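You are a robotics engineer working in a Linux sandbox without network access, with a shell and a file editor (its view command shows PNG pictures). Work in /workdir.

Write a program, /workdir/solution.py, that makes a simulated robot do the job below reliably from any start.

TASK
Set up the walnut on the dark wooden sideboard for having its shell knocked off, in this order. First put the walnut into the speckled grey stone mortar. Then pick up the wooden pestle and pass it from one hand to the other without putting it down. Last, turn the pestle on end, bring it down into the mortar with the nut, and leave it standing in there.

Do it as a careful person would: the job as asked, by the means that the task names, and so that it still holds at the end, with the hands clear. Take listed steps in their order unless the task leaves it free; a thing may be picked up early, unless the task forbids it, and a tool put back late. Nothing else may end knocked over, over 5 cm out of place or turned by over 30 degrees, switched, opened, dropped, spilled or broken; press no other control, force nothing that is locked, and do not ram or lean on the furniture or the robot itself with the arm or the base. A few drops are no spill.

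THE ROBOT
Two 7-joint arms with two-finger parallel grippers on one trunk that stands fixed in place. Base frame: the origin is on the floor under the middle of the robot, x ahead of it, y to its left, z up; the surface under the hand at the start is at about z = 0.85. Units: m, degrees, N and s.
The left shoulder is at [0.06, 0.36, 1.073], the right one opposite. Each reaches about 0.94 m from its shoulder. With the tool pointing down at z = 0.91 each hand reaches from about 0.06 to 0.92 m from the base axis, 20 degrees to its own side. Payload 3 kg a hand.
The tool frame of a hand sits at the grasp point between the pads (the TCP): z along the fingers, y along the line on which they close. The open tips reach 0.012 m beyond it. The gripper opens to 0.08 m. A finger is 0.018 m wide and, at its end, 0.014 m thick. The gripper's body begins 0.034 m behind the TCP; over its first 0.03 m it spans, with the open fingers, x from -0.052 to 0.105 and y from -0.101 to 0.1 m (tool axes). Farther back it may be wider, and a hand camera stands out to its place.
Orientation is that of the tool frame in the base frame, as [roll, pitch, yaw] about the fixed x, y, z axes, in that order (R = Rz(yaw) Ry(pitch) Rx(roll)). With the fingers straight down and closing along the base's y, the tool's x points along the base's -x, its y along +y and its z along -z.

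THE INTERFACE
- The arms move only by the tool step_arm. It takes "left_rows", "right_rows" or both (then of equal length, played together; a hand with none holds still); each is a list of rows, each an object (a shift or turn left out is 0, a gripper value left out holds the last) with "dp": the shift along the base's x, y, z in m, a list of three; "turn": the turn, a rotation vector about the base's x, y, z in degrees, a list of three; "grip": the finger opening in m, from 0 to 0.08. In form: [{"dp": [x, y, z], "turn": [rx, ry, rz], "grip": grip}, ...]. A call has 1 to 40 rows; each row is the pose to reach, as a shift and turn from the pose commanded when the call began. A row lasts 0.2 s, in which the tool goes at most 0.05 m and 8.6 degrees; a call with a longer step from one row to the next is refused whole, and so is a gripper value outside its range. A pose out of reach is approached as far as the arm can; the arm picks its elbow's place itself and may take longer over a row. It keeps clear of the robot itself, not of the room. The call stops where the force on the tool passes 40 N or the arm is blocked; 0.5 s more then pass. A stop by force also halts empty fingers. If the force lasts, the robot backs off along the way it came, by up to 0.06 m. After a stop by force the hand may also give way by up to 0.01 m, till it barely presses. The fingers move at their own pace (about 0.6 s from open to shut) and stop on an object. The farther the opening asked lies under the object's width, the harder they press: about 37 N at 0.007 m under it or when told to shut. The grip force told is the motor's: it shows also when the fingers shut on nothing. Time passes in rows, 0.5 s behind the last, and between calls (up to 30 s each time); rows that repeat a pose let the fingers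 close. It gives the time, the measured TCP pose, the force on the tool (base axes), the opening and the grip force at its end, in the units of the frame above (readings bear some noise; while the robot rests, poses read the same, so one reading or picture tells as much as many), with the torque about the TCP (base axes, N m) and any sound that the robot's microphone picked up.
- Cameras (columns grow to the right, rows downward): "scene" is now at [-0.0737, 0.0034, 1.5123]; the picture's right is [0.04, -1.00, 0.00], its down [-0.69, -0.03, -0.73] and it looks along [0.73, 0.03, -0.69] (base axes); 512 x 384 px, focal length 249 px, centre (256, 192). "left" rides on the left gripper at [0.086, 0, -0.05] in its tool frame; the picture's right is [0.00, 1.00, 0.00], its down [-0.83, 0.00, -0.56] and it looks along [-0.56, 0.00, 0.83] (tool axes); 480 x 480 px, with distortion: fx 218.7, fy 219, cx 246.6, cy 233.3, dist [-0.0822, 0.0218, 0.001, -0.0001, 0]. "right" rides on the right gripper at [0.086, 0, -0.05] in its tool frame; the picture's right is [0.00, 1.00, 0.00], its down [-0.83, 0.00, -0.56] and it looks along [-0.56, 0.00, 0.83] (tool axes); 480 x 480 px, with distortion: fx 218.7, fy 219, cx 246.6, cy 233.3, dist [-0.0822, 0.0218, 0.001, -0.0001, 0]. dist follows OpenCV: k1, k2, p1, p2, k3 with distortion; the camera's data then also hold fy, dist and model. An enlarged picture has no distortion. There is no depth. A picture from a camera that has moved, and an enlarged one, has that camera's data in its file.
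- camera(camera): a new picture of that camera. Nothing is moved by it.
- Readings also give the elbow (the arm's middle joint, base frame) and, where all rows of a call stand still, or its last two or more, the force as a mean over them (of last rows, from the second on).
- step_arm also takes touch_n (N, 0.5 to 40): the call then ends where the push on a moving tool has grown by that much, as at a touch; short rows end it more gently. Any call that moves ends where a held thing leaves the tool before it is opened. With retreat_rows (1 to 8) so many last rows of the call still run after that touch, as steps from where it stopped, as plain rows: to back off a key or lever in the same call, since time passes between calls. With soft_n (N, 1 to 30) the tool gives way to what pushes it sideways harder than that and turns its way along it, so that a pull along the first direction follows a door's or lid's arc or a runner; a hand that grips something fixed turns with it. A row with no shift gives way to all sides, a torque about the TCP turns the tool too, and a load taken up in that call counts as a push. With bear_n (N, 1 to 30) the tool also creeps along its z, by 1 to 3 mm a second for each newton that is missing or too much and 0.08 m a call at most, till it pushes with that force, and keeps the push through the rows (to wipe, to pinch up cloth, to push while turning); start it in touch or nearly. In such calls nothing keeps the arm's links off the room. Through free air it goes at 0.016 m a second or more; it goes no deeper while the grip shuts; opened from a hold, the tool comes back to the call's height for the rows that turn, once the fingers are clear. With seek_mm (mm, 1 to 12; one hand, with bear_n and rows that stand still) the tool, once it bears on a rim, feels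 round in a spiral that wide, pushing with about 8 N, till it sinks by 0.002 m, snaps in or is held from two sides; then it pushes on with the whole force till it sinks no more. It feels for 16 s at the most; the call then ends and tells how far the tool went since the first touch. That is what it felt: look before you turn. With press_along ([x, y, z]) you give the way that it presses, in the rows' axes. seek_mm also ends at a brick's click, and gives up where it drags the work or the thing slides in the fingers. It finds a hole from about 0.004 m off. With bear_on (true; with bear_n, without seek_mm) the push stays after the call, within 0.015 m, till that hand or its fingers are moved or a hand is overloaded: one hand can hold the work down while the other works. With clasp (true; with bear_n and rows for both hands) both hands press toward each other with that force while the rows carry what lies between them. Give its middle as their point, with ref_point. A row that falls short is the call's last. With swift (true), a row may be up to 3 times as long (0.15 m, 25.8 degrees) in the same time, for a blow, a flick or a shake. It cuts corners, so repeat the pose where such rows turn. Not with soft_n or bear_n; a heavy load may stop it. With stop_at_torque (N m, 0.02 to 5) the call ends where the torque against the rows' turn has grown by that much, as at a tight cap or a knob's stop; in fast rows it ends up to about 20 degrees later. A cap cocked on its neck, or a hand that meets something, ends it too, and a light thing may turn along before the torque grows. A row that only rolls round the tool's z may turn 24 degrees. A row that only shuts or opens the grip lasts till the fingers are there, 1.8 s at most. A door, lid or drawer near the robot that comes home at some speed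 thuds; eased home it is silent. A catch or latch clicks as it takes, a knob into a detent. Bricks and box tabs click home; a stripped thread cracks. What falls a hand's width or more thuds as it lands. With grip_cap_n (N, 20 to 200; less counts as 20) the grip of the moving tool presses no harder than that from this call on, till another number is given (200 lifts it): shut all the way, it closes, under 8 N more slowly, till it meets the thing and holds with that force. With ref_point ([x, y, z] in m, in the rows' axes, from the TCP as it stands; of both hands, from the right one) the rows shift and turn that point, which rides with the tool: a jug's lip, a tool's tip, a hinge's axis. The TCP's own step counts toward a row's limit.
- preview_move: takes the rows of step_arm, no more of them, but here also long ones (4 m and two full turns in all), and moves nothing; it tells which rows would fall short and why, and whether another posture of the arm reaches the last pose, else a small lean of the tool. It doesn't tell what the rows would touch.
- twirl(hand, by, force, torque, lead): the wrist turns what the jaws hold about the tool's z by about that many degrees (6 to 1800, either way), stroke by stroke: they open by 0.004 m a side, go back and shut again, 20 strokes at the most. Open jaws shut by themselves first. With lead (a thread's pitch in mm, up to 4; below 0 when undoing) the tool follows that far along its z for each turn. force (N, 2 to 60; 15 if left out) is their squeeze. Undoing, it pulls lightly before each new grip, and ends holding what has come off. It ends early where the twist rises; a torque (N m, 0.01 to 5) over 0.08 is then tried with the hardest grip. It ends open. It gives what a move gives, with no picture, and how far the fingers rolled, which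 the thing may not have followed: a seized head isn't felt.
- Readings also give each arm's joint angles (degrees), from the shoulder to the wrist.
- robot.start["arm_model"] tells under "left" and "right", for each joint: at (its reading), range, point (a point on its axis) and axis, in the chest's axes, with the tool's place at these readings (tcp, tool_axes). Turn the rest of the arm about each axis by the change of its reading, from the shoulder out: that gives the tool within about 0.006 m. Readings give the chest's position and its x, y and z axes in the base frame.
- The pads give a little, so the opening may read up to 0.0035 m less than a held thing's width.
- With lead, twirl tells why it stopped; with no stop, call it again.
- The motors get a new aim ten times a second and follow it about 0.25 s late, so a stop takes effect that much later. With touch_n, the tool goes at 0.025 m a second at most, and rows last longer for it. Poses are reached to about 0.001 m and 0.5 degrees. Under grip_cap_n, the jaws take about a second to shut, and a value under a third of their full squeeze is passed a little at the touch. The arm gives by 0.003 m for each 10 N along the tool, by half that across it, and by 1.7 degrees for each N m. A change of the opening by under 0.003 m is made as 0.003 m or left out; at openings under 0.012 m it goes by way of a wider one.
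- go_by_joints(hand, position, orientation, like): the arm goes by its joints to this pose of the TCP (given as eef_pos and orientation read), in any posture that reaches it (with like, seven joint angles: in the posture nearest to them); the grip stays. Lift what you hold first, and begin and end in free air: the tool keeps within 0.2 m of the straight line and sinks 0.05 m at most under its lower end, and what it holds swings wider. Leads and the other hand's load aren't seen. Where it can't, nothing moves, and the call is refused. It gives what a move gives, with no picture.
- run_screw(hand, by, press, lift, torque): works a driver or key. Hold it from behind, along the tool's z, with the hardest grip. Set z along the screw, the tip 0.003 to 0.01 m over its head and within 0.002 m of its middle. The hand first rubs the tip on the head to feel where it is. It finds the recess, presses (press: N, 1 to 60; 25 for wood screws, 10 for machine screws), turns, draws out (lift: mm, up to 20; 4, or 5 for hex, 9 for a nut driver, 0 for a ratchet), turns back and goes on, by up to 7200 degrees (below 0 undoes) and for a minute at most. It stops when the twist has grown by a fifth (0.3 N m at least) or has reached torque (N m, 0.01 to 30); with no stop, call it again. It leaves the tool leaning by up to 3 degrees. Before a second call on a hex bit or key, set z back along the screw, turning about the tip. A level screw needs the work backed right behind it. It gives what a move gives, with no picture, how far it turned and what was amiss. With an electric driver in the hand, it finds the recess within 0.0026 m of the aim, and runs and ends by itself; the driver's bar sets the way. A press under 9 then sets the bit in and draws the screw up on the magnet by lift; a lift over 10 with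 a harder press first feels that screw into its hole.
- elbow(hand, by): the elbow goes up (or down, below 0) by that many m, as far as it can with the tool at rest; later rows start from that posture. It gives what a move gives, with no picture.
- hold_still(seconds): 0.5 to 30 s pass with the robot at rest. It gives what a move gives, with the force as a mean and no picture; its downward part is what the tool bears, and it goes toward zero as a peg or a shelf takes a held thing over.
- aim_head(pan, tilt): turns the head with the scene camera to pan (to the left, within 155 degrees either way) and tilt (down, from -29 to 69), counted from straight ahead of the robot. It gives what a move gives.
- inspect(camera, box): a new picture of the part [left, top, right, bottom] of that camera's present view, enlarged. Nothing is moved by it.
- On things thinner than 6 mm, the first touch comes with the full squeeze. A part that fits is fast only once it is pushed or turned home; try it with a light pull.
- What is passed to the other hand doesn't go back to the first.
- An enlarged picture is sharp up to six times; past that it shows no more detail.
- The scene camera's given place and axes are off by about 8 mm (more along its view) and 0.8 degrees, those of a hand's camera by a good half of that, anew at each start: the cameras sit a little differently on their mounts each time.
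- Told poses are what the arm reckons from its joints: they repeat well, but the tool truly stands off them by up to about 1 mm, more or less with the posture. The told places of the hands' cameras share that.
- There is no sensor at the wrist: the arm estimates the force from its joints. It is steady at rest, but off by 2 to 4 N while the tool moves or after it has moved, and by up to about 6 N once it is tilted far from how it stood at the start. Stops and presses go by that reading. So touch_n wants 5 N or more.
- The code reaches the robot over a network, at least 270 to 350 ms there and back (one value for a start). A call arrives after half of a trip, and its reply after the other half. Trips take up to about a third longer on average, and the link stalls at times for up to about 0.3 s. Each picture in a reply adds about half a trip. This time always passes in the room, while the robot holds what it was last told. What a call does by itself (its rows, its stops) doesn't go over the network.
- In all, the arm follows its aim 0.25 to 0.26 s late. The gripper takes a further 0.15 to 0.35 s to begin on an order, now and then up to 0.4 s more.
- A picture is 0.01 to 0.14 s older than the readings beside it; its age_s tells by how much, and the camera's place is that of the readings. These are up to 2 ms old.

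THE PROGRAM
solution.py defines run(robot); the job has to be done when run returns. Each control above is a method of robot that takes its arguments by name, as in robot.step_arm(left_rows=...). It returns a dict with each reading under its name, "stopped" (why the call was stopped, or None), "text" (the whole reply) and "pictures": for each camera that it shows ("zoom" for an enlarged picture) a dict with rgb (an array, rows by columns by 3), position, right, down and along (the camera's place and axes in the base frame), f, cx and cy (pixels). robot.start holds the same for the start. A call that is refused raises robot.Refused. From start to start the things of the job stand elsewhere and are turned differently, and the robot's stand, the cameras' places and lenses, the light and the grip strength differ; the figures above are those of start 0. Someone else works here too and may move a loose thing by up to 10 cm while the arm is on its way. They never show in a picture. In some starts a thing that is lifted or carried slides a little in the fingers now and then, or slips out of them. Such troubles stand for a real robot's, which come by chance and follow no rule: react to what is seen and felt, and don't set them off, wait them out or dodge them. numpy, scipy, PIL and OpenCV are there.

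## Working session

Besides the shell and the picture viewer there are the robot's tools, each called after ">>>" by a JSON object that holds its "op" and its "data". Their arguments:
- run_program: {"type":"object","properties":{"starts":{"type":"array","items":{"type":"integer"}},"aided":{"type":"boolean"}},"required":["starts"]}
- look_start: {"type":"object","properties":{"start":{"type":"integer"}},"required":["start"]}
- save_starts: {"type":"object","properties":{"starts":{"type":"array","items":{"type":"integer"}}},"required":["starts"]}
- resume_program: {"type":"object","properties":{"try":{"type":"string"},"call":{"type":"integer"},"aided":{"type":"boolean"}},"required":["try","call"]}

Start 0 reads:
t: 0.0
left_eef_pos: [0.5425, 0.218, 1.209]
left_orientation: [-180.0, 0.0, -180.0]
left_ft_force: [0.0, 0.0, 0.0]
left_torque: [0.0, 0.0, 0.0]
left_opening: 0.08
left_gripper_force: 0.1
left_joint angles: [9.6, -10.8, 6.1, 110.3, 1.1, 80.4, 15.5]
left_elbow: [0.08, 0.3479, 1.3989]
right_eef_pos: [0.5478, -0.1929, 1.163]
right_orientation: [-180.0, 0.0, 180.0]
right_ft_force: [0.0, 0.0, 0.0]
right_torque: [0.0, 0.0, 0.0]
right_opening: 0.08
right_gripper_force: 0.1
right_joint angles: [13.8, -8.4, 4.8, 114.5, 0.8, 73.8, 18.3]
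right_elbow: [0.0929, -0.3452, 1.3982]
chest position: [-0.0001, 0.0001, 1.073]
chest axes: [[1.0, -0.0001, 0.0], [0.0001, 1.0, 0.0], [0.0, 0.0, 1.0]]
head pan, tilt: [2.2, 43.3]
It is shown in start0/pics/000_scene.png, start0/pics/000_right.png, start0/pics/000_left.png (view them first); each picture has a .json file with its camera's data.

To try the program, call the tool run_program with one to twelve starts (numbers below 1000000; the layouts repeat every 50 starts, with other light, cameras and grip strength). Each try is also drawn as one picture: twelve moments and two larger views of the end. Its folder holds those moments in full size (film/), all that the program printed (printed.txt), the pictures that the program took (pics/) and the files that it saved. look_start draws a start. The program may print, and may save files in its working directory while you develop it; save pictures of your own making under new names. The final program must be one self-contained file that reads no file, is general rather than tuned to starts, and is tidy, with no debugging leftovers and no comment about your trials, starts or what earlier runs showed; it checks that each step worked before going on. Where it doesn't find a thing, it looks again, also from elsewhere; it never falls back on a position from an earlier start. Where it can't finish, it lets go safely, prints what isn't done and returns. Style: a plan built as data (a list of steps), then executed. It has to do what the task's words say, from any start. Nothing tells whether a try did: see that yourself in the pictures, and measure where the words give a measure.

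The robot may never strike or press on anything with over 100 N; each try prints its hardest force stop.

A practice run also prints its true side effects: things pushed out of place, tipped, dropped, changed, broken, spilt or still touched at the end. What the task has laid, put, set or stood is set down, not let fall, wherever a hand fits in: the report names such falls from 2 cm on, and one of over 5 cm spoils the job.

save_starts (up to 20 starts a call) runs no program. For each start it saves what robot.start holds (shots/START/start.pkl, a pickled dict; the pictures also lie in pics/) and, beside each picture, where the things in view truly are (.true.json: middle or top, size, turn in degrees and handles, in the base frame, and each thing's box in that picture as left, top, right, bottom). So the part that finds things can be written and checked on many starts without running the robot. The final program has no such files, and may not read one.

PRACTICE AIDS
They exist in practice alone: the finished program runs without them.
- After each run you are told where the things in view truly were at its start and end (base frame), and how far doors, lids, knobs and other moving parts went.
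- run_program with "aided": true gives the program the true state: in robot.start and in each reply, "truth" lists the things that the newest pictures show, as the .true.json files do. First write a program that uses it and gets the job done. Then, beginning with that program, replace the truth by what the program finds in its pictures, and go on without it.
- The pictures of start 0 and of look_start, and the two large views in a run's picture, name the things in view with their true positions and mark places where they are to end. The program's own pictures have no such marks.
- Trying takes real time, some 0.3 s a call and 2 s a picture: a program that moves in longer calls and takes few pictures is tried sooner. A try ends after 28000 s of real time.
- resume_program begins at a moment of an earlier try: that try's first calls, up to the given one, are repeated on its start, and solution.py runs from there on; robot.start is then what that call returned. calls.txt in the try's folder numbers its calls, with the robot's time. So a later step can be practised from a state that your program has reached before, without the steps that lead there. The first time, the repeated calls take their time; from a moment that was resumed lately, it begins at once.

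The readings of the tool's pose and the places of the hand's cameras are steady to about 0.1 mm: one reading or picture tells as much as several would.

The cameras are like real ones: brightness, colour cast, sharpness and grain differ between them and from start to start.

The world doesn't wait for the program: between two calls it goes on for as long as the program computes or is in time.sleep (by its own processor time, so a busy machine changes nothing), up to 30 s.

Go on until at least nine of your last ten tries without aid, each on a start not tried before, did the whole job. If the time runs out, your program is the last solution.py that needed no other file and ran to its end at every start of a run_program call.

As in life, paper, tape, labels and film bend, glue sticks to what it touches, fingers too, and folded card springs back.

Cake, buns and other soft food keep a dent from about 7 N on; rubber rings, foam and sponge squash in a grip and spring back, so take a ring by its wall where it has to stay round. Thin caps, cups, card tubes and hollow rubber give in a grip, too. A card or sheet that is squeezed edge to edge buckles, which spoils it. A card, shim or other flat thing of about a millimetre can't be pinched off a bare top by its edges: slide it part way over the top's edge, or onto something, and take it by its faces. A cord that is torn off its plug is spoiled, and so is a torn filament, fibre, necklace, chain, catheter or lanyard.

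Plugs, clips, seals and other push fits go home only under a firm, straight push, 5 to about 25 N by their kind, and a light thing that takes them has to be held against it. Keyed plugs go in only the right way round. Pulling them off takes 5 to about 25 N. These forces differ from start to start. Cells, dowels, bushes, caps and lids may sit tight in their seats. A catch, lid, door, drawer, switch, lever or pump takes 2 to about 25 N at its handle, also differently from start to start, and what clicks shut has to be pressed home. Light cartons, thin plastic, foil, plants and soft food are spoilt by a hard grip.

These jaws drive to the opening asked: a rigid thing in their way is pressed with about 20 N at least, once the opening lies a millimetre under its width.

```bash
cd /workdir; ls -laR . | head -50; cat start0/pics/*.json
```

```text
.:
total 16
drwxr-xr-x  4 agent agent 4096 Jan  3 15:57 .
drwxr-xr-x 22 root  root  4096 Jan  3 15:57 ..
drwxr-xr-x  2 agent agent 4096 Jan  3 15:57 pics
drwxr-xr-x  3 agent agent 4096 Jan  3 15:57 start0

./pics:
total 8
drwxr-xr-x 2 agent agent 4096 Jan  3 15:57 .
drwxr-xr-x 4 agent agent 4096 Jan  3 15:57 ..

./start0:
total 12
drwxr-xr-x 3 agent agent 4096 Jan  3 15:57 .
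drwxr-xr-x 4 agent agent 4096 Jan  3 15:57 ..
drwxr-xr-x 2 agent agent 4096 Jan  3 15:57 pics

./start0/pics:
total 916
drwxr-xr-x 2 agent agent   4096 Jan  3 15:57 .
drwxr-xr-x 3 agent agent   4096 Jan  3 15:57 ..
-rw-r--r-- 1 agent agent    273 Jan  1  1970 000_left.json
-rw-r--r-- 1 agent agent 319751 Jan  1  1970 000_left.png
-rw-r--r-- 1 agent agent    274 Jan  1  1970 000_right.json
-rw-r--r-- 1 agent agent 299860 Jan  1  1970 000_right.png
-rw-r--r-- 1 agent agent    198 Jan  1  1970 000_scene.json
-rw-r--r-- 1 agent agent 288415 Jan  1  1970 000_scene.png
{"position": [0.4559, 0.2193, 1.2601], "right": [0.0005, 1.0, -0.0001], "down": [0.8271, -0.0003, 0.562], "along": [0.562, -0.0004, -0.8271], "f": 218.7, "cx": 246.6, "cy": 233.3, "fy": 219.0, "dist": [-0.0822, 0.0218, 0.001, -0.0001, 0], "model": "radial", "age_s": 0.101}{"position": [0.4623, -0.1929, 1.2127], "right": [0.0005, 1.0, -0.0001], "down": [0.827, -0.0003, 0.5623], "along": [0.5623, -0.0004, -0.827], "f": 218.7, "cx": 246.6, "cy": 233.3, "fy": 219.0, "dist": [-0.0822, 0.0218, 0.001, -0.0001, 0], "model": "radial", "age_s": 0.073}{"position": [-0.0737, 0.0034, 1.5123], "right": [0.0375, -0.9993, 0.0], "down": [-0.6851, -0.0257, -0.728], "along": [0.7275, 0.0273, -0.6856], "f": 249.0, "cx": 256.0, "cy": 192.0, "age_s": 0.095}
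```

View /workdir/start0/pics/000_scene.png

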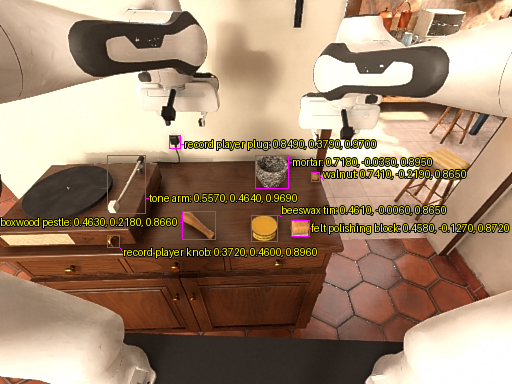

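View /workdir/start0/pics/000_right.png

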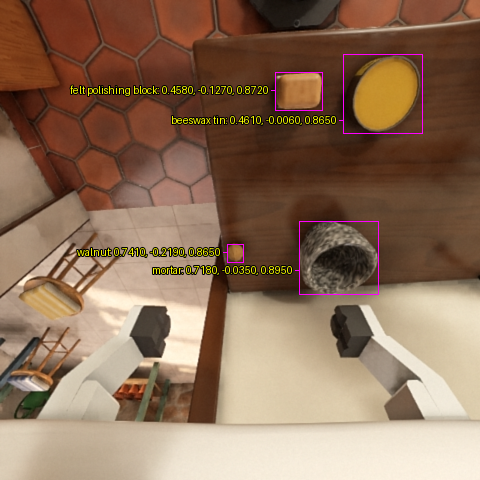

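View /workdir/start0/pics/000_left.png

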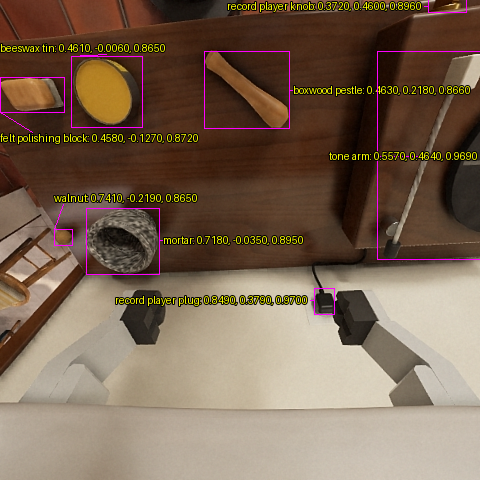

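>>> {"op": "save_starts", "data": {"starts": [0,1,2,3,4,5,6,7,8,9,10,11,12,13,14,15,16,17,18,19]}}

```text
shots/0: start.pkl, pics/000_scene.true.json, pics/000_right.true.json, pics/000_left.true.json
shots/1: start.pkl, pics/000_scene.true.json, pics/000_right.true.json, pics/000_left.true.json
shots/2: start.pkl, pics/000_scene.true.json, pics/000_right.true.json, pics/000_left.true.json
shots/3: start.pkl, pics/000_scene.true.json, pics/000_right.true.json, pics/000_left.true.json
shots/4: start.pkl, pics/000_scene.true.json, pics/000_right.true.json, pics/000_left.true.json
shots/5: start.pkl, pics/000_scene.true.json, pics/000_right.true.json, pics/000_left.true.json
shots/6: start.pkl, pics/000_scene.true.json, pics/000_right.true.json, pics/000_left.true.json
shots/7: start.pkl, pics/000_scene.true.json, pics/000_right.true.json, pics/000_left.true.json
shots/8: start.pkl, pics/000_scene.true.json, pics/000_right.true.json, pics/000_left.true.json
shots/9: start.pkl, pics/000_scene.true.json, pics/000_right.true.json, pics/000_left.true.json
shots/10: start.pkl, pics/000_scene.true.json, pics/000_right.true.json, pics/000_left.true.json
shots/11: start.pkl, pics/000_scene.true.json, pics/000_right.true.json, pics/000_left.true.json
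shots/12: start.pkl, pics/000_scene.true.json, pics/000_right.true.json, pics/000_left.true.json
shots/13: start.pkl, pics/000_scene.true.json, pics/000_right.true.json, pics/000_left.true.json
shots/14: start.pkl, pics/000_scene.true.json, pics/000_right.true.json, pics/000_left.true.json
shots/15: start.pkl, pics/000_scene.true.json, pics/000_right.true.json, pics/000_left.true.json
shots/16: start.pkl, pics/000_scene.true.json, pics/000_right.true.json, pics/000_left.true.json
shots/17: start.pkl, pics/000_scene.true.json, pics/000_right.true.json, pics/000_left.true.json
shots/18: start.pkl, pics/000_scene.true.json, pics/000_right.true.json, pics/000_left.true.json
shots/19: start.pkl, pics/000_scene.true.json, pics/000_right.true.json, pics/000_left.true.json
```

```bash
cd /workdir; ls shots shots/0 shots/0/pics; cat shots/0/pics/*scene*.true.json; nproc; python3 -c "import cv2,scipy,numpy,sys;print(cv2.__version__,scipy.__version__,numpy.__version__,sys.version)"; pip list 2>/dev/null
```

```text
shots:
0
1
10
11
12
13
14
15
16
17
18
19
2
3
4
5
6
7
8
9

shots/0:
pics
start.pkl

shots/0/pics:
000_left.json
000_left.png
000_left.true.json
000_right.json
000_right.png
000_right.true.json
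000_scene.json
000_scene.png
000_scene.true.json
{"time_s": 0.0, "things": [{"name": "walnut", "centre": [0.741, -0.219, 0.865], "size": [0.035, 0.035, 0.031], "yaw": 8.0, "tilt": 0, "foot_top_z": [0.85, 0.881], "box": [311, 172, 319, 181]}, {"name": "mortar", "centre": [0.718, -0.035, 0.895], "size": [0.13, 0.127, 0.09], "yaw": -5.0, "tilt": 0, "foot_top_z": [0.85, 0.94], "box": [255, 155, 288, 188]}, {"name": "boxwood pestle", "centre": [0.463, 0.218, 0.866], "size": [0.148, 0.036, 0.036], "yaw": 52.0, "tilt": 2, "foot_top_z": [0.845, 0.887], "box": [182, 211, 215, 239]}, {"name": "felt polishing block", "centre": [0.458, -0.127, 0.872], "size": [0.056, 0.04, 0.045], "yaw": -86.0, "tilt": 0, "foot_top_z": [0.85, 0.895], "box": [291, 220, 309, 236]}, {"name": "tone arm", "centre": [0.557, 0.464, 0.969], "handles": [[0.442, 0.459, 0.974]], "moves": "turns", "axis": [0.0, 0.0, -1.0], "pivot": [0.662, 0.468, 0.96], "now": 0.0, "shut_open": [0.0, 48.0], "box": [107, 155, 145, 213]}, {"name": "beeswax tin", "centre": [0.461, -0.006, 0.865], "size": [0.09, 0.09, 0.03], "yaw": -86.0, "tilt": 0, "foot_top_z": [0.85, 0.88], "box": [251, 215, 277, 241]}, {"name": "record player plug", "centre": [0.849, 0.379, 0.97], "size": [0.036, 0.04, 0.043], "yaw": -86.0, "tilt": 90, "foot_top_z": [0.95, 0.99], "box": [169, 135, 180, 148]}, {"name": "record player knob", "centre": [0.372, 0.46, 0.896], "handles": [[0.365, 0.46, 0.896]], "moves": "turns", "axis": [1.0, 0.06, 0.0], "pivot": [0.382, 0.461, 0.896], "now": 0.0, "shut_open": [0.0, 90.0], "box": [107, 235, 119, 247]}]}2
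4.12.0 1.16.1 2.3.5 3.13.15 (main, Aug  5 2026, 12:25:43) [GCC 15.3.0]
```

>>> {"op": "save_starts", "data": {"starts": [20,21,22,23,24,25,26,27,28,29]}}

```text
shots/20: start.pkl, pics/000_scene.true.json, pics/000_right.true.json, pics/000_left.true.json
shots/21: start.pkl, pics/000_scene.true.json, pics/000_right.true.json, pics/000_left.true.json
shots/22: start.pkl, pics/000_scene.true.json, pics/000_right.true.json, pics/000_left.true.json
shots/23: start.pkl, pics/000_scene.true.json, pics/000_right.true.json, pics/000_left.true.json
shots/24: start.pkl, pics/000_scene.true.json, pics/000_right.true.json, pics/000_left.true.json
shots/25: start.pkl, pics/000_scene.true.json, pics/000_right.true.json, pics/000_left.true.json
shots/26: start.pkl, pics/000_scene.true.json, pics/000_right.true.json, pics/000_left.true.json
shots/27: start.pkl, pics/000_scene.true.json, pics/000_right.true.json, pics/000_left.true.json
shots/28: start.pkl, pics/000_scene.true.json, pics/000_right.true.json, pics/000_left.true.json
shots/29: start.pkl, pics/000_scene.true.json, pics/000_right.true.json, pics/000_left.true.json
```

```bash
cd /workdir; cat > summ.py <<'E'
import json,pickle,sys,glob,numpy as np
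from PIL import Image
ids=sorted(int(p.split('/')[1]) for p in glob.glob('shots/*'))
for s in ids:
    th={}
    for c in ['scene','left','right']:
        for t in json.load(open(f'shots/{s}/pics/000_{c}.true.json'))['things']:
            th.setdefault(t['name'],t)
    st=pickle.load(open(f'shots/{s}/start.pkl','rb'))
    print(s,st['left_eef_pos'],st['right_eef_pos'],st['head pan, tilt'])
    for n,t in th.items():
        if 'size' in t and 'plug' not in n: print('    ',n,t['centre'],t['size'],t['yaw'],t['tilt'],t['foot_top_z'])
E
python3 summ.py; python3 -c "
import pickle
st=pickle.load(open('shots/0/start.pkl','rb'))
for k,v in st.items():
    if k!='pictures': print(k,':',v)
for k,v in st['pictures'].items(): print(k,{a:(b if a!='rgb' else b.shape) for a,b in v.items()})
"
```

```text
0 [0.5425, 0.218, 1.209] [0.5478, -0.1929, 1.163] [2.2, 43.3]
     walnut [0.741, -0.219, 0.865] [0.035, 0.035, 0.031] 8.0 0 [0.85, 0.881]
     mortar [0.718, -0.035, 0.895] [0.13, 0.127, 0.09] -5.0 0 [0.85, 0.94]
     boxwood pestle [0.463, 0.218, 0.866] [0.148, 0.036, 0.036] 52.0 2 [0.845, 0.887]
     felt polishing block [0.458, -0.127, 0.872] [0.056, 0.04, 0.045] -86.0 0 [0.85, 0.895]
     beeswax tin [0.461, -0.006, 0.865] [0.09, 0.09, 0.03] -86.0 0 [0.85, 0.88]
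1 [0.6471, 0.1783, 1.1691] [0.5925, -0.2916, 1.2217] [10.2, 50.3]
     walnut [0.763, -0.094, 0.865] [0.035, 0.035, 0.031] -23.0 0 [0.85, 0.881]
     mortar [0.626, -0.128, 0.895] [0.13, 0.127, 0.09] -90.0 0 [0.85, 0.94]
     boxwood pestle [0.402, 0.175, 0.866] [0.148, 0.036, 0.036] -126.0 2 [0.845, 0.887]
     felt polishing block [0.376, -0.213, 0.872] [0.056, 0.04, 0.045] -88.0 0 [0.85, 0.895]
2 [0.5234, 0.2836, 1.22] [0.5811, -0.3037, 1.2524] [8.7, 37.2]
     walnut [0.725, -0.198, 0.865] [0.035, 0.035, 0.031] 113.0 0 [0.85, 0.881]
     mortar [0.802, 0.133, 0.895] [0.13, 0.127, 0.09] 59.0 0 [0.85, 0.94]
     boxwood pestle [0.588, -0.046, 0.866] [0.148, 0.036, 0.036] 35.0 2 [0.845, 0.887]
     felt polishing block [0.598, -0.287, 0.872] [0.056, 0.04, 0.045] -94.0 0 [0.85, 0.895]
     record player [0.634, 0.502, 0.904] [0.42, 0.34, 0.108] -94.0 0 [0.85, 0.958]
     beeswax tin [0.617, -0.169, 0.865] [0.09, 0.09, 0.03] -94.0 0 [0.85, 0.88]
3 [0.5251, 0.4063, 1.1687] [0.5452, -0.0984, 1.2221] [19.2, 32.1]
     walnut [0.749, -0.065, 0.865] [0.035, 0.035, 0.031] 51.0 0 [0.85, 0.881]
     mortar [0.722, 0.145, 0.895] [0.13, 0.127, 0.09] -124.0 0 [0.85, 0.94]
     boxwood pestle [0.516, 0.259, 0.866] [0.148, 0.036, 0.036] 75.0 2 [0.845, 0.887]
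     felt polishing block [0.511, -0.154, 0.872] [0.056, 0.04, 0.045] -86.0 0 [0.85, 0.895]
     record player [0.536, 0.64, 0.904] [0.42, 0.34, 0.108] -86.0 0 [0.85, 0.958]
     beeswax tin [0.512, -0.034, 0.865] [0.09, 0.09, 0.03] -86.0 0 [0.85, 0.88]
     coffee bowl [0.779, -0.084, 1.585] [0.13, 0.124, 0.071] -86.0 0 [1.55, 1.621]
4 [0.6279, 0.1468, 1.1583] [0.4724, -0.212, 1.2361] [-1.9, 40.7]
     walnut [0.765, -0.274, 0.865] [0.035, 0.035, 0.031] -122.0 0 [0.85, 0.881]
     mortar [0.68, -0.02, 0.895] [0.13, 0.127, 0.09] -96.0 0 [0.85, 0.94]
     boxwood pestle [0.415, 0.076, 0.866] [0.148, 0.036, 0.036] -3.0 2 [0.845, 0.887]
     felt polishing block [0.394, -0.201, 0.872] [0.056, 0.04, 0.045] -92.0 0 [0.85, 0.895]
     beeswax tin [0.408, -0.081, 0.865] [0.09, 0.09, 0.03] -92.0 0 [0.85, 0.88]
5 [0.5708, 0.2427, 1.1584] [0.571, -0.3075, 1.1876] [8.5, 29.4]
     walnut [0.557, -0.189, 0.865] [0.035, 0.035, 0.031] -127.0 0 [0.85, 0.881]
     mortar [0.787, 0.079, 0.895] [0.13, 0.127, 0.09] 11.0 0 [0.85, 0.94]
     boxwood pestle [0.633, 0.033, 0.866] [0.148, 0.036, 0.036] -99.0 2 [0.845, 0.887]
     felt polishing block [0.379, -0.163, 0.872] [0.056, 0.04, 0.045] -90.0 0 [0.85, 0.895]
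     beeswax tin [0.389, -0.043, 0.865] [0.09, 0.09, 0.03] -90.0 0 [0.85, 0.88]
6 [0.6079, 0.3321, 1.1602] [0.6109, -0.2555, 1.1586] [2.9, 42.7]
     walnut [0.634, -0.226, 0.865] [0.035, 0.035, 0.031] -31.0 0 [0.85, 0.881]
     mortar [0.695, 0.045, 0.895] [0.13, 0.127, 0.09] -56.0 0 [0.85, 0.94]
     boxwood pestle [0.55, 0.256, 0.866] [0.148, 0.036, 0.036] -48.0 2 [0.845, 0.887]
     felt polishing block [0.445, -0.145, 0.872] [0.056, 0.04, 0.045] -94.0 0 [0.85, 0.895]
     record player [0.631, 0.58, 0.904] [0.42, 0.34, 0.108] -94.0 0 [0.85, 0.958]
     beeswax tin [0.464, -0.027, 0.865] [0.09, 0.09, 0.03] -94.0 0 [0.85, 0.88]
7 [0.4312, 0.2224, 1.2577] [0.6084, -0.182, 1.2023] [-8.1, 38.7]
     walnut [0.615, -0.091, 0.865] [0.035, 0.035, 0.031] 156.0 0 [0.85, 0.881]
     mortar [0.738, 0.11, 0.895] [0.13, 0.127, 0.09] 114.0 0 [0.85, 0.94]
     boxwood pestle [0.591, 0.095, 0.866] [0.148, 0.036, 0.036] -108.0 2 [0.845, 0.887]
     felt polishing block [0.417, -0.218, 0.872] [0.056, 0.04, 0.045] -93.0 0 [0.85, 0.895]
     coffee bowl [0.687, -0.181, 1.585] [0.13, 0.124, 0.071] -93.0 0 [1.55, 1.621]
     beeswax tin [0.433, -0.099, 0.865] [0.09, 0.09, 0.03] -93.0 0 [0.85, 0.88]
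8 [0.5701, 0.3321, 1.2317] [0.535, -0.1448, 1.1626] [5.0, 53.2]
     walnut [0.741, -0.139, 0.865] [0.035, 0.035, 0.031] -117.0 0 [0.85, 0.881]
     mortar [0.717, 0.021, 0.895] [0.13, 0.127, 0.09] -44.0 0 [0.85, 0.94]
     boxwood pestle [0.389, 0.234, 0.866] [0.148, 0.036, 0.036] -123.0 2 [0.845, 0.887]
     beeswax tin [0.397, -0.104, 0.865] [0.09, 0.09, 0.03] -91.0 0 [0.85, 0.88]
     felt polishing block [0.384, -0.224, 0.872] [0.056, 0.04, 0.045] -91.0 0 [0.85, 0.895]
     record player [0.532, 0.608, 0.904] [0.42, 0.34, 0.108] -91.0 0 [0.85, 0.958]
9 [0.5889, 0.3394, 1.1654] [0.5033, -0.1519, 1.1808] [-2.5, 27.8]
     walnut [0.665, -0.289, 0.865] [0.035, 0.035, 0.031] 112.0 0 [0.85, 0.881]
     mortar [0.808, 0.128, 0.895] [0.13, 0.127, 0.09] 86.0 0 [0.85, 0.94]
     boxwood pestle [0.653, 0.119, 0.866] [0.148, 0.036, 0.036] -149.0 2 [0.845, 0.887]
     beeswax tin [0.404, -0.114, 0.865] [0.09, 0.09, 0.03] -95.0 0 [0.85, 0.88]
     record player [0.623, 0.541, 0.904] [0.42, 0.34, 0.108] -95.0 0 [0.85, 0.958]
     felt polishing block [0.385, -0.232, 0.872] [0.056, 0.04, 0.045] -95.0 0 [0.85, 0.895]
10 [0.4589, 0.2762, 1.1885] [0.636, -0.1466, 1.1736] [5.9, 51.3]
     walnut [0.563, 0.002, 0.865] [0.035, 0.035, 0.031] 159.0 0 [0.85, 0.881]
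     mortar [0.781, 0.061, 0.895] [0.13, 0.127, 0.09] -77.0 0 [0.85, 0.94]
     boxwood pestle [0.453, 0.095, 0.866] [0.148, 0.036, 0.036] 71.0 2 [0.845, 0.887]
     felt polishing block [0.471, -0.173, 0.872] [0.056, 0.04, 0.045] -84.0 0 [0.85, 0.895]
     beeswax tin [0.469, -0.052, 0.865] [0.09, 0.09, 0.03] -84.0 0 [0.85, 0.88]
11 [0.4167, 0.3398, 1.1994] [0.5335, -0.1401, 1.1889] [9.5, 42.6]
     walnut [0.827, -0.079, 0.865] [0.035, 0.035, 0.031] 43.0 0 [0.85, 0.881]
     mortar [0.76, 0.233, 0.895] [0.13, 0.127, 0.09] 133.0 0 [0.85, 0.94]
     boxwood pestle [0.557, 0.302, 0.866] [0.148, 0.036, 0.036] -148.0 2 [0.845, 0.887]
     felt polishing block [0.524, -0.124, 0.872] [0.056, 0.04, 0.045] -85.0 0 [0.85, 0.895]
     beeswax tin [0.524, -0.003, 0.865] [0.09, 0.09, 0.03] -85.0 0 [0.85, 0.88]
12 [0.6183, 0.2336, 1.225] [0.4692, -0.2322, 1.1528] [3.9, 35.7]
     walnut [0.725, -0.205, 0.865] [0.035, 0.035, 0.031] -153.0 0 [0.85, 0.881]
     mortar [0.699, 0.019, 0.895] [0.13, 0.127, 0.09] 144.0 0 [0.85, 0.94]
     boxwood pestle [0.512, 0.187, 0.866] [0.148, 0.036, 0.036] -125.0 2 [0.845, 0.887]
     felt polishing block [0.517, -0.18, 0.872] [0.056, 0.04, 0.045] -91.0 0 [0.85, 0.895]
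     beeswax tin [0.53, -0.06, 0.865] [0.09, 0.09, 0.03] -91.0 0 [0.85, 0.88]
     coffee bowl [0.724, 0.205, 1.585] [0.13, 0.124, 0.071] -91.0 0 [1.55, 1.621]
13 [0.6531, 0.2479, 1.2302] [0.6077, -0.1978, 1.2062] [-2.9, 42.1]
     walnut [0.627, -0.147, 0.865] [0.035, 0.035, 0.031] -168.0 0 [0.85, 0.881]
     mortar [0.713, 0.043, 0.895] [0.13, 0.127, 0.09] -76.0 0 [0.85, 0.94]
     boxwood pestle [0.477, 0.159, 0.866] [0.148, 0.036, 0.036] -60.0 2 [0.845, 0.887]
     felt polishing block [0.512, -0.2, 0.872] [0.056, 0.04, 0.045] -87.0 0 [0.85, 0.895]
     beeswax tin [0.516, -0.079, 0.865] [0.09, 0.09, 0.03] -87.0 0 [0.85, 0.88]
14 [0.4747, 0.2364, 1.2527] [0.5204, -0.1282, 1.1986] [0.1, 43.6]
     walnut [0.758, -0.236, 0.865] [0.035, 0.035, 0.031] -44.0 0 [0.85, 0.881]
     mortar [0.655, 0.197, 0.895] [0.13, 0.127, 0.09] 79.0 0 [0.85, 0.94]
     boxwood pestle [0.487, 0.229, 0.866] [0.148, 0.036, 0.036] -36.0 2 [0.845, 0.887]
     beeswax tin [0.419, -0.107, 0.865] [0.09, 0.09, 0.03] -93.0 0 [0.85, 0.88]
     felt polishing block [0.403, -0.227, 0.872] [0.056, 0.04, 0.045] -93.0 0 [0.85, 0.895]
15 [0.5718, 0.1938, 1.2294] [0.5924, -0.2735, 1.1526] [-1.3, 44.1]
     walnut [0.837, -0.197, 0.865] [0.035, 0.035, 0.031] 180.0 0 [0.85, 0.881]
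     mortar [0.723, -0.033, 0.895] [0.13, 0.127, 0.09] -60.0 0 [0.85, 0.94]
     boxwood pestle [0.558, 0.133, 0.866] [0.148, 0.036, 0.036] 44.0 2 [0.845, 0.887]
     felt polishing block [0.557, -0.216, 0.872] [0.056, 0.04, 0.045] -88.0 0 [0.85, 0.895]
     beeswax tin [0.562, -0.095, 0.865] [0.09, 0.09, 0.03] -88.0 0 [0.85, 0.88]
16 [0.5696, 0.3444, 1.2074] [0.5853, -0.2139, 1.2093] [1.1, 35.3]
     walnut [0.516, 0.01, 0.865] [0.035, 0.035, 0.031] -47.0 0 [0.85, 0.881]
     mortar [0.651, 0.013, 0.895] [0.13, 0.127, 0.09] 71.0 0 [0.85, 0.94]
     boxwood pestle [0.589, 0.183, 0.866] [0.148, 0.036, 0.036] 174.0 2 [0.845, 0.887]
     felt polishing block [0.418, -0.144, 0.872] [0.056, 0.04, 0.045] -91.0 0 [0.85, 0.895]
     record player [0.565, 0.604, 0.904] [0.42, 0.34, 0.108] -91.0 0 [0.85, 0.958]
     coffee bowl [0.737, -0.141, 1.585] [0.13, 0.124, 0.071] -91.0 0 [1.55, 1.621]
     beeswax tin [0.431, -0.024, 0.865] [0.09, 0.09, 0.03] -91.0 0 [0.85, 0.88]
17 [0.5917, 0.1362, 1.2483] [0.5603, -0.3191, 1.218] [-15.7, 34.0]
     walnut [0.737, -0.215, 0.865] [0.035, 0.035, 0.031] -130.0 0 [0.85, 0.881]
     mortar [0.774, 0.007, 0.895] [0.13, 0.127, 0.09] -34.0 0 [0.85, 0.94]
     boxwood pestle [0.589, -0.02, 0.866] [0.148, 0.036, 0.036] 9.0 2 [0.845, 0.887]
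     felt polishing block [0.536, -0.264, 0.872] [0.056, 0.04, 0.045] -96.0 0 [0.85, 0.895]
     coffee bowl [0.749, 0.107, 1.585] [0.13, 0.124, 0.071] -96.0 0 [1.55, 1.621]
     beeswax tin [0.558, -0.145, 0.865] [0.09, 0.09, 0.03] -96.0 0 [0.85, 0.88]
18 [0.4331, 0.3765, 1.2539] [0.5158, -0.1436, 1.1921] [-2.2, 51.2]
     walnut [0.567, 0.074, 0.865] [0.035, 0.035, 0.031] 161.0 0 [0.85, 0.881]
     mortar [0.712, 0.145, 0.895] [0.13, 0.127, 0.09] -122.0 0 [0.85, 0.94]
     boxwood pestle [0.512, 0.217, 0.866] [0.148, 0.036, 0.036] -134.0 2 [0.845, 0.887]
     felt polishing block [0.517, -0.176, 0.872] [0.056, 0.04, 0.045] -85.0 0 [0.85, 0.895]
     beeswax tin [0.516, -0.056, 0.865] [0.09, 0.09, 0.03] -85.0 0 [0.85, 0.88]
     record player [0.481, 0.614, 0.904] [0.42, 0.34, 0.108] -85.0 0 [0.85, 0.958]
19 [0.4804, 0.3616, 1.233] [0.6729, -0.1834, 1.1738] [17.2, 32.8]
     walnut [0.727, -0.037, 0.865] [0.035, 0.035, 0.031] -5.0 0 [0.85, 0.881]
     mortar [0.811, 0.13, 0.895] [0.13, 0.127, 0.09] -145.0 0 [0.85, 0.94]
     boxwood pestle [0.488, 0.198, 0.866] [0.148, 0.036, 0.036] -178.0 2 [0.845, 0.887]
     beeswax tin [0.494, -0.138, 0.865] [0.09, 0.09, 0.03] -95.0 0 [0.85, 0.88]
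     felt polishing block [0.473, -0.257, 0.872] [0.056, 0.04, 0.045] -95.0 0 [0.85, 0.895]
     record player [0.618, 0.523, 0.904] [0.42, 0.34, 0.108] -95.0 0 [0.85, 0.958]
     coffee bowl [0.74, -0.231, 1.585] [0.13, 0.124, 0.071] -95.0 0 [1.55, 1.621]
20 [0.4637, 0.3196, 1.1677] [0.6767, -0.1117, 1.1583] [20.9, 42.2]
     walnut [0.644, 0.078, 0.865] [0.035, 0.035, 0.031] -124.0 0 [0.85, 0.881]
     mortar [0.619, 0.209, 0.895] [0.13, 0.127, 0.09] -160.0 0 [0.85, 0.94]
     boxwood pestle [0.469, 0.241, 0.866] [0.148, 0.036, 0.036] -95.0 2 [0.845, 0.887]
     felt polishing block [0.424, -0.088, 0.872] [0.056, 0.04, 0.045] -92.0 0 [0.85, 0.895]
     beeswax tin [0.439, 0.031, 0.865] [0.09, 0.09, 0.03] -92.0 0 [0.85, 0.88]
     record player [0.582, 0.601, 0.904] [0.42, 0.34, 0.108] -92.0 0 [0.85, 0.958]
21 [0.5919, 0.1198, 1.2023] [0.6203, -0.3188, 1.153] [-17.2, 46.6]
     walnut [0.518, -0.269, 0.865] [0.035, 0.035, 0.031] -166.0 0 [0.85, 0.881]
     mortar [0.729, -0.07, 0.895] [0.13, 0.127, 0.09] 128.0 0 [0.85, 0.94]
     boxwood pestle [0.444, 0.009, 0.866] [0.148, 0.036, 0.036] -11.0 2 [0.845, 0.887]
     felt polishing block [0.445, -0.221, 0.872] [0.056, 0.04, 0.045] -90.0 0 [0.85, 0.895]
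     beeswax tin [0.454, -0.101, 0.865] [0.09, 0.09, 0.03] -90.0 0 [0.85, 0.88]
22 [0.5289, 0.1957, 1.2405] [0.5014, -0.2574, 1.2462] [10.1, 39.3]
     walnut [0.639, -0.108, 0.865] [0.035, 0.035, 0.031] -97.0 0 [0.85, 0.881]
     mortar [0.545, 0.07, 0.895] [0.13, 0.127, 0.09] -150.0 0 [0.85, 0.94]
     boxwood pestle [0.755, -0.008, 0.866] [0.148, 0.036, 0.036] -95.0 2 [0.845, 0.887]
     felt polishing block [0.528, -0.228, 0.872] [0.056, 0.04, 0.045] -92.0 0 [0.85, 0.895]
     beeswax tin [0.543, -0.109, 0.865] [0.09, 0.09, 0.03] -92.0 0 [0.85, 0.88]
23 [0.5109, 0.1992, 1.2121] [0.4941, -0.1475, 1.1681] [7.5, 46.3]
     walnut [0.591, -0.253, 0.865] [0.035, 0.035, 0.031] 43.0 0 [0.85, 0.881]
     mortar [0.788, 0.027, 0.895] [0.13, 0.127, 0.09] 65.0 0 [0.85, 0.94]
     boxwood pestle [0.59, 0.228, 0.866] [0.148, 0.036, 0.036] 171.0 2 [0.845, 0.887]
     felt polishing block [0.6, -0.184, 0.872] [0.056, 0.04, 0.045] -85.0 0 [0.85, 0.895]
     beeswax tin [0.6, -0.064, 0.865] [0.09, 0.09, 0.03] -85.0 0 [0.85, 0.88]
24 [0.4436, 0.3274, 1.2464] [0.5882, -0.1074, 1.2195] [20.1, 43.0]
     walnut [0.634, -0.086, 0.865] [0.035, 0.035, 0.031] -138.0 0 [0.85, 0.881]
     mortar [0.658, 0.102, 0.895] [0.13, 0.127, 0.09] 25.0 0 [0.85, 0.94]
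     boxwood pestle [0.435, 0.345, 0.866] [0.148, 0.036, 0.036] -175.0 2 [0.845, 0.887]
     felt polishing block [0.436, -0.069, 0.872] [0.056, 0.04, 0.045] -84.0 0 [0.85, 0.895]
     beeswax tin [0.433, 0.051, 0.865] [0.09, 0.09, 0.03] -84.0 0 [0.85, 0.88]
25 [0.4877, 0.3818, 1.1811] [0.5471, -0.0286, 1.2518] [3.7, 38.2]
     walnut [0.734, 0.11, 0.865] [0.035, 0.035, 0.031] 98.0 0 [0.85, 0.881]
     mortar [0.746, 0.276, 0.895] [0.13, 0.127, 0.09] 58.0 0 [0.85, 0.94]
     boxwood pestle [0.533, 0.239, 0.866] [0.148, 0.036, 0.036] 114.0 2 [0.845, 0.887]
     felt polishing block [0.459, -0.048, 0.872] [0.056, 0.04, 0.045] -89.0 0 [0.85, 0.895]
     record player [0.577, 0.64, 0.904] [0.42, 0.34, 0.108] -89.0 0 [0.85, 0.958]
     beeswax tin [0.467, 0.072, 0.865] [0.09, 0.09, 0.03] -89.0 0 [0.85, 0.88]
26 [0.4916, 0.1729, 1.1888] [0.5229, -0.2726, 1.1649] [-9.3, 49.6]
     walnut [0.677, -0.294, 0.865] [0.035, 0.035, 0.031] -40.0 0 [0.85, 0.881]
     mortar [0.736, -0.099, 0.895] [0.13, 0.127, 0.09] -89.0 0 [0.85, 0.94]
     boxwood pestle [0.566, 0.061, 0.866] [0.148, 0.036, 0.036] 166.0 2 [0.845, 0.887]
     felt polishing block [0.468, -0.312, 0.872] [0.056, 0.04, 0.045] -96.0 0 [0.85, 0.895]
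     beeswax tin [0.491, -0.194, 0.865] [0.09, 0.09, 0.03] -96.0 0 [0.85, 0.88]
     record player [0.59, 0.469, 0.904] [0.42, 0.34, 0.108] -96.0 0 [0.85, 0.958]
27 [0.5305, 0.2009, 1.2108] [0.6025, -0.2938, 1.1575] [-8.7, 40.2]
     walnut [0.638, -0.304, 0.865] [0.035, 0.035, 0.031] 113.0 0 [0.85, 0.881]
     mortar [0.683, 0.146, 0.895] [0.13, 0.127, 0.09] -70.0 0 [0.85, 0.94]
     boxwood pestle [0.414, 0.115, 0.866] [0.148, 0.036, 0.036] -176.0 2 [0.845, 0.887]
     felt polishing block [0.318, -0.222, 0.872] [0.056, 0.04, 0.045] -97.0 0 [0.85, 0.895]
     coffee bowl [0.723, 0.122, 1.585] [0.13, 0.124, 0.071] -97.0 0 [1.55, 1.621]
     beeswax tin [0.342, -0.104, 0.865] [0.09, 0.09, 0.03] -97.0 0 [0.85, 0.88]
28 [0.5549, 0.2321, 1.1837] [0.5269, -0.2674, 1.2375] [6.6, 33.9]
     walnut [0.689, -0.227, 0.865] [0.035, 0.035, 0.031] 43.0 0 [0.85, 0.881]
     mortar [0.817, 0.018, 0.895] [0.13, 0.127, 0.09] -92.0 0 [0.85, 0.94]
     boxwood pestle [0.746, 0.181, 0.866] [0.148, 0.036, 0.036] -69.0 2 [0.845, 0.887]
     felt polishing block [0.617, -0.246, 0.872] [0.056, 0.04, 0.045] -92.0 0 [0.85, 0.895]
     beeswax tin [0.632, -0.126, 0.865] [0.09, 0.09, 0.03] -92.0 0 [0.85, 0.88]
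     record player [0.619, 0.545, 0.904] [0.42, 0.34, 0.108] -92.0 0 [0.85, 0.958]
     coffee bowl [0.781, -0.202, 1.585] [0.13, 0.124, 0.071] -92.0 0 [1.55, 1.621]
29 [0.5105, 0.1783, 1.1852] [0.5194, -0.263, 1.2074] [-10.5, 35.0]
     walnut [0.612, -0.253, 0.865] [0.035, 0.035, 0.031] 136.0 0 [0.85, 0.881]
     mortar [0.711, -0.091, 0.895] [0.13, 0.127, 0.09] 74.0 0 [0.85, 0.94]
     boxwood pestle [0.699, 0.129, 0.866] [0.148, 0.036, 0.036] -70.0 2 [0.845, 0.887]
     felt polishing block [0.496, -0.216, 0.872] [0.056, 0.04, 0.045] -93.0 0 [0.85, 0.895]
     beeswax tin [0.512, -0.097, 0.865] [0.09, 0.09, 0.03] -93.0 0 [0.85, 0.88]
     coffee bowl [0.745, -0.177, 1.585] [0.13, 0.124, 0.071] -93.0 0 [1.55, 1.621]
stopped : None
text : t: 0.0
left_eef_pos: [0.5425, 0.218, 1.209]
left_orientation: [-180.0, 0.0, -180.0]
left_ft_force: [0.0, 0.0, 0.0]
left_torque: [0.0, 0.0, 0.0]
left_opening: 0.08
left_gripper_force: 0.1
left_joint angles: [9.6, -10.8, 6.1, 110.3, 1.1, 80.4, 15.5]
left_elbow: [0.08, 0.3479, 1.3989]
right_eef_pos: [0.5478, -0.1929, 1.163]
right_orientation: [-180.0, 0.0, 180.0]
right_ft_force: [0.0, 0.0, 0.0]
right_torque: [0.0, 0.0, 0.0]
right_opening: 0.08
right_gripper_force: 0.1
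right_joint angles: [13.8, -8.4, 4.8, 114.5, 0.8, 73.8, 18.3]
right_elbow: [0.0929, -0.3452, 1.3982]
chest position: [-0.0001, 0.0001, 1.073]
chest axes: [[1.0, -0.0001, 0.0], [0.0001, 1.0, 0.0], [0.0, 0.0, 1.0]]
head pan, tilt: [2.2, 43.3]
t : 0.0
left_eef_pos : [0.5425, 0.218, 1.209]
left_orientation : [-180.0, 0.0, -180.0]
left_ft_force : [0.0, 0.0, 0.0]
left_torque : [0.0, 0.0, 0.0]
left_opening : 0.08
left_gripper_force : 0.1
left_joint angles : [9.6, -10.8, 6.1, 110.3, 1.1, 80.4, 15.5]
left_elbow : [0.08, 0.3479, 1.3989]
right_eef_pos : [0.5478, -0.1929, 1.163]
right_orientation : [-180.0, 0.0, 180.0]
right_ft_force : [0.0, 0.0, 0.0]
right_torque : [0.0, 0.0, 0.0]
right_opening : 0.08
right_gripper_force : 0.1
right_joint angles : [13.8, -8.4, 4.8, 114.5, 0.8, 73.8, 18.3]
right_elbow : [0.0929, -0.3452, 1.3982]
chest position : [-0.0001, 0.0001, 1.073]
chest axes : [[1.0, -0.0001, 0.0], [0.0001, 1.0, 0.0], [0.0, 0.0, 1.0]]
head pan, tilt : [2.2, 43.3]
arm_model : {'left': {'at': [9.62, -10.75, 6.13, 110.32, 1.15, 80.38, 15.46], 'range': [[-164.0, 164.0], [-99.0, 99.0], [-164.0, 164.0], [6.0, 174.0], [-164.0, 164.0], [-33.0, 179.0], [-209.0, 119.0]], 'point': [[0.06, 0.36, 0.0], [0.06, 0.36, 0.0], [0.0019, 0.3698, 0.3105], [0.0799, 0.3477, 0.3258], [0.4576, 0.2416, 0.3429], [0.4576, 0.2416, 0.3429], [0.5424, 0.2181, 0.2359]], 'axis': [[0.0, 0.0, -1.0], [0.167, 0.9859, 0.0], [0.184, -0.0312, -0.9824], [0.2696, 0.9628, 0.0199], [-0.9503, 0.2626, 0.1672], [0.2664, 0.9639, 0.0002], [0.0, -0.0002, 1.0]], 'slides': [False, False, False, False, False, False, False], 'tcp': [0.5424, 0.2182, 0.1359], 'tool_axes': [[-1.0, -0.0001, 0.0], [-0.0001, 1.0, 0.0002], [0.0, 0.0002, -1.0]]}, 'right': {'at': [13.79, -8.39, 4.81, 114.52, 0.75, 73.83, 18.33], 'range': [[-164.0, 164.0], [-99.0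, 99.0], [-164.0, 164.0], [6.0, 174.0], [-164.0, 164.0], [-33.0, 179.0], [-209.0, 119.0]], 'point': [[0.06, -0.36, 0.0], [0.06, -0.36, 0.0], [0.0152, -0.371, 0.3126], [0.0926, -0.3449, 0.3246], [0.4641, -0.2206, 0.297], [0.4641, -0.2206, 0.297], [0.5477, -0.1929, 0.19]], 'axis': [[0.0, 0.0, 1.0], [-0.2383, 0.9712, 0.0], [-0.1416, -0.0348, 0.9893], [-0.318, 0.948, -0.0122], [0.9117, 0.3022, -0.2783], [-0.3146, 0.9492, 0.0004], [0.0001, 0.0005, -1.0]], 'slides': [False, False, False, False, False, False, False], 'tcp': [0.5477, -0.1928, 0.09], 'tool_axes': [[-1.0, 0.0, -0.0001], [0.0, 1.0, 0.0005], [0.0001, 0.0005, -1.0]]}}
scene {'position': array([-0.0737,  0.0034,  1.5123]), 'right': array([ 0.0375, -0.9993,  0.    ]), 'down': array([-0.6851, -0.0257, -0.728 ]), 'along': array([ 0.7275,  0.0273, -0.6856]), 'f': 249.0, 'cx': 256.0, 'cy': 192.0, 'age_s': 0.095, 'rgb': (384, 512, 3)}
right {'position': array([ 0.4623, -0.1929,  1.2127]), 'right': array([ 5.e-04,  1.e+00, -1.e-04]), 'down': array([ 8.270e-01, -3.000e-04,  5.623e-01]), 'along': array([ 5.623e-01, -4.000e-04, -8.270e-01]), 'f': 218.7, 'cx': 246.6, 'cy': 233.3, 'fy': 219.0, 'dist': array([-0.0822,  0.0218,  0.001 , -0.0001,  0.    ]), 'model': 'radial', 'age_s': 0.073, 'rgb': (480, 480, 3)}
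left {'position': array([0.4559, 0.2193, 1.2601]), 'right': array([ 5.e-04,  1.e+00, -1.e-04]), 'down': array([ 8.271e-01, -3.000e-04,  5.620e-01]), 'along': array([ 5.620e-01, -4.000e-04, -8.271e-01]), 'f': 218.7, 'cx': 246.6, 'cy': 233.3, 'fy': 219.0, 'dist': array([-0.0822,  0.0218,  0.001 , -0.0001,  0.    ]), 'model': 'radial', 'age_s': 0.101, 'rgb': (480, 480, 3)}
```

```bash
cd /workdir; cat > mont.py <<'E'
import pickle,sys,numpy as np
from PIL import Image,ImageDraw
cam=sys.argv[1]; ids=[int(a) for a in sys.argv[3:]]
ims=[pickle.load(open(f'shots/{s}/start.pkl','rb'))['pictures'][cam]['rgb'] for s in ids]
h,w=ims[0].shape[:2]; nc=4; nr=(len(ims)+nc-1)//nc
M=Image.new('RGB',(w*nc,h*nr))
for i,im in enumerate(ims):
    I=Image.fromarray(im); ImageDraw.Draw(I).text((5,5),str(ids[i]),fill=(255,0,0)); M.paste(I,((i%nc)*w,(i//nc)*h))
M.save(sys.argv[2])
E
mkdir -p v; python3 mont.py scene v/s1.png 0 1 2 3 4 5 6 7 8 9 10 11 12 13 14 15; python3 mont.py right v/r1.png 0 1 2 3 4 5 6 7 8 9 10 11;python3 mont.py left v/l1.png 0 1 2 3 4 5 6 7 8 9 10 11
```

```text
(no output)
```

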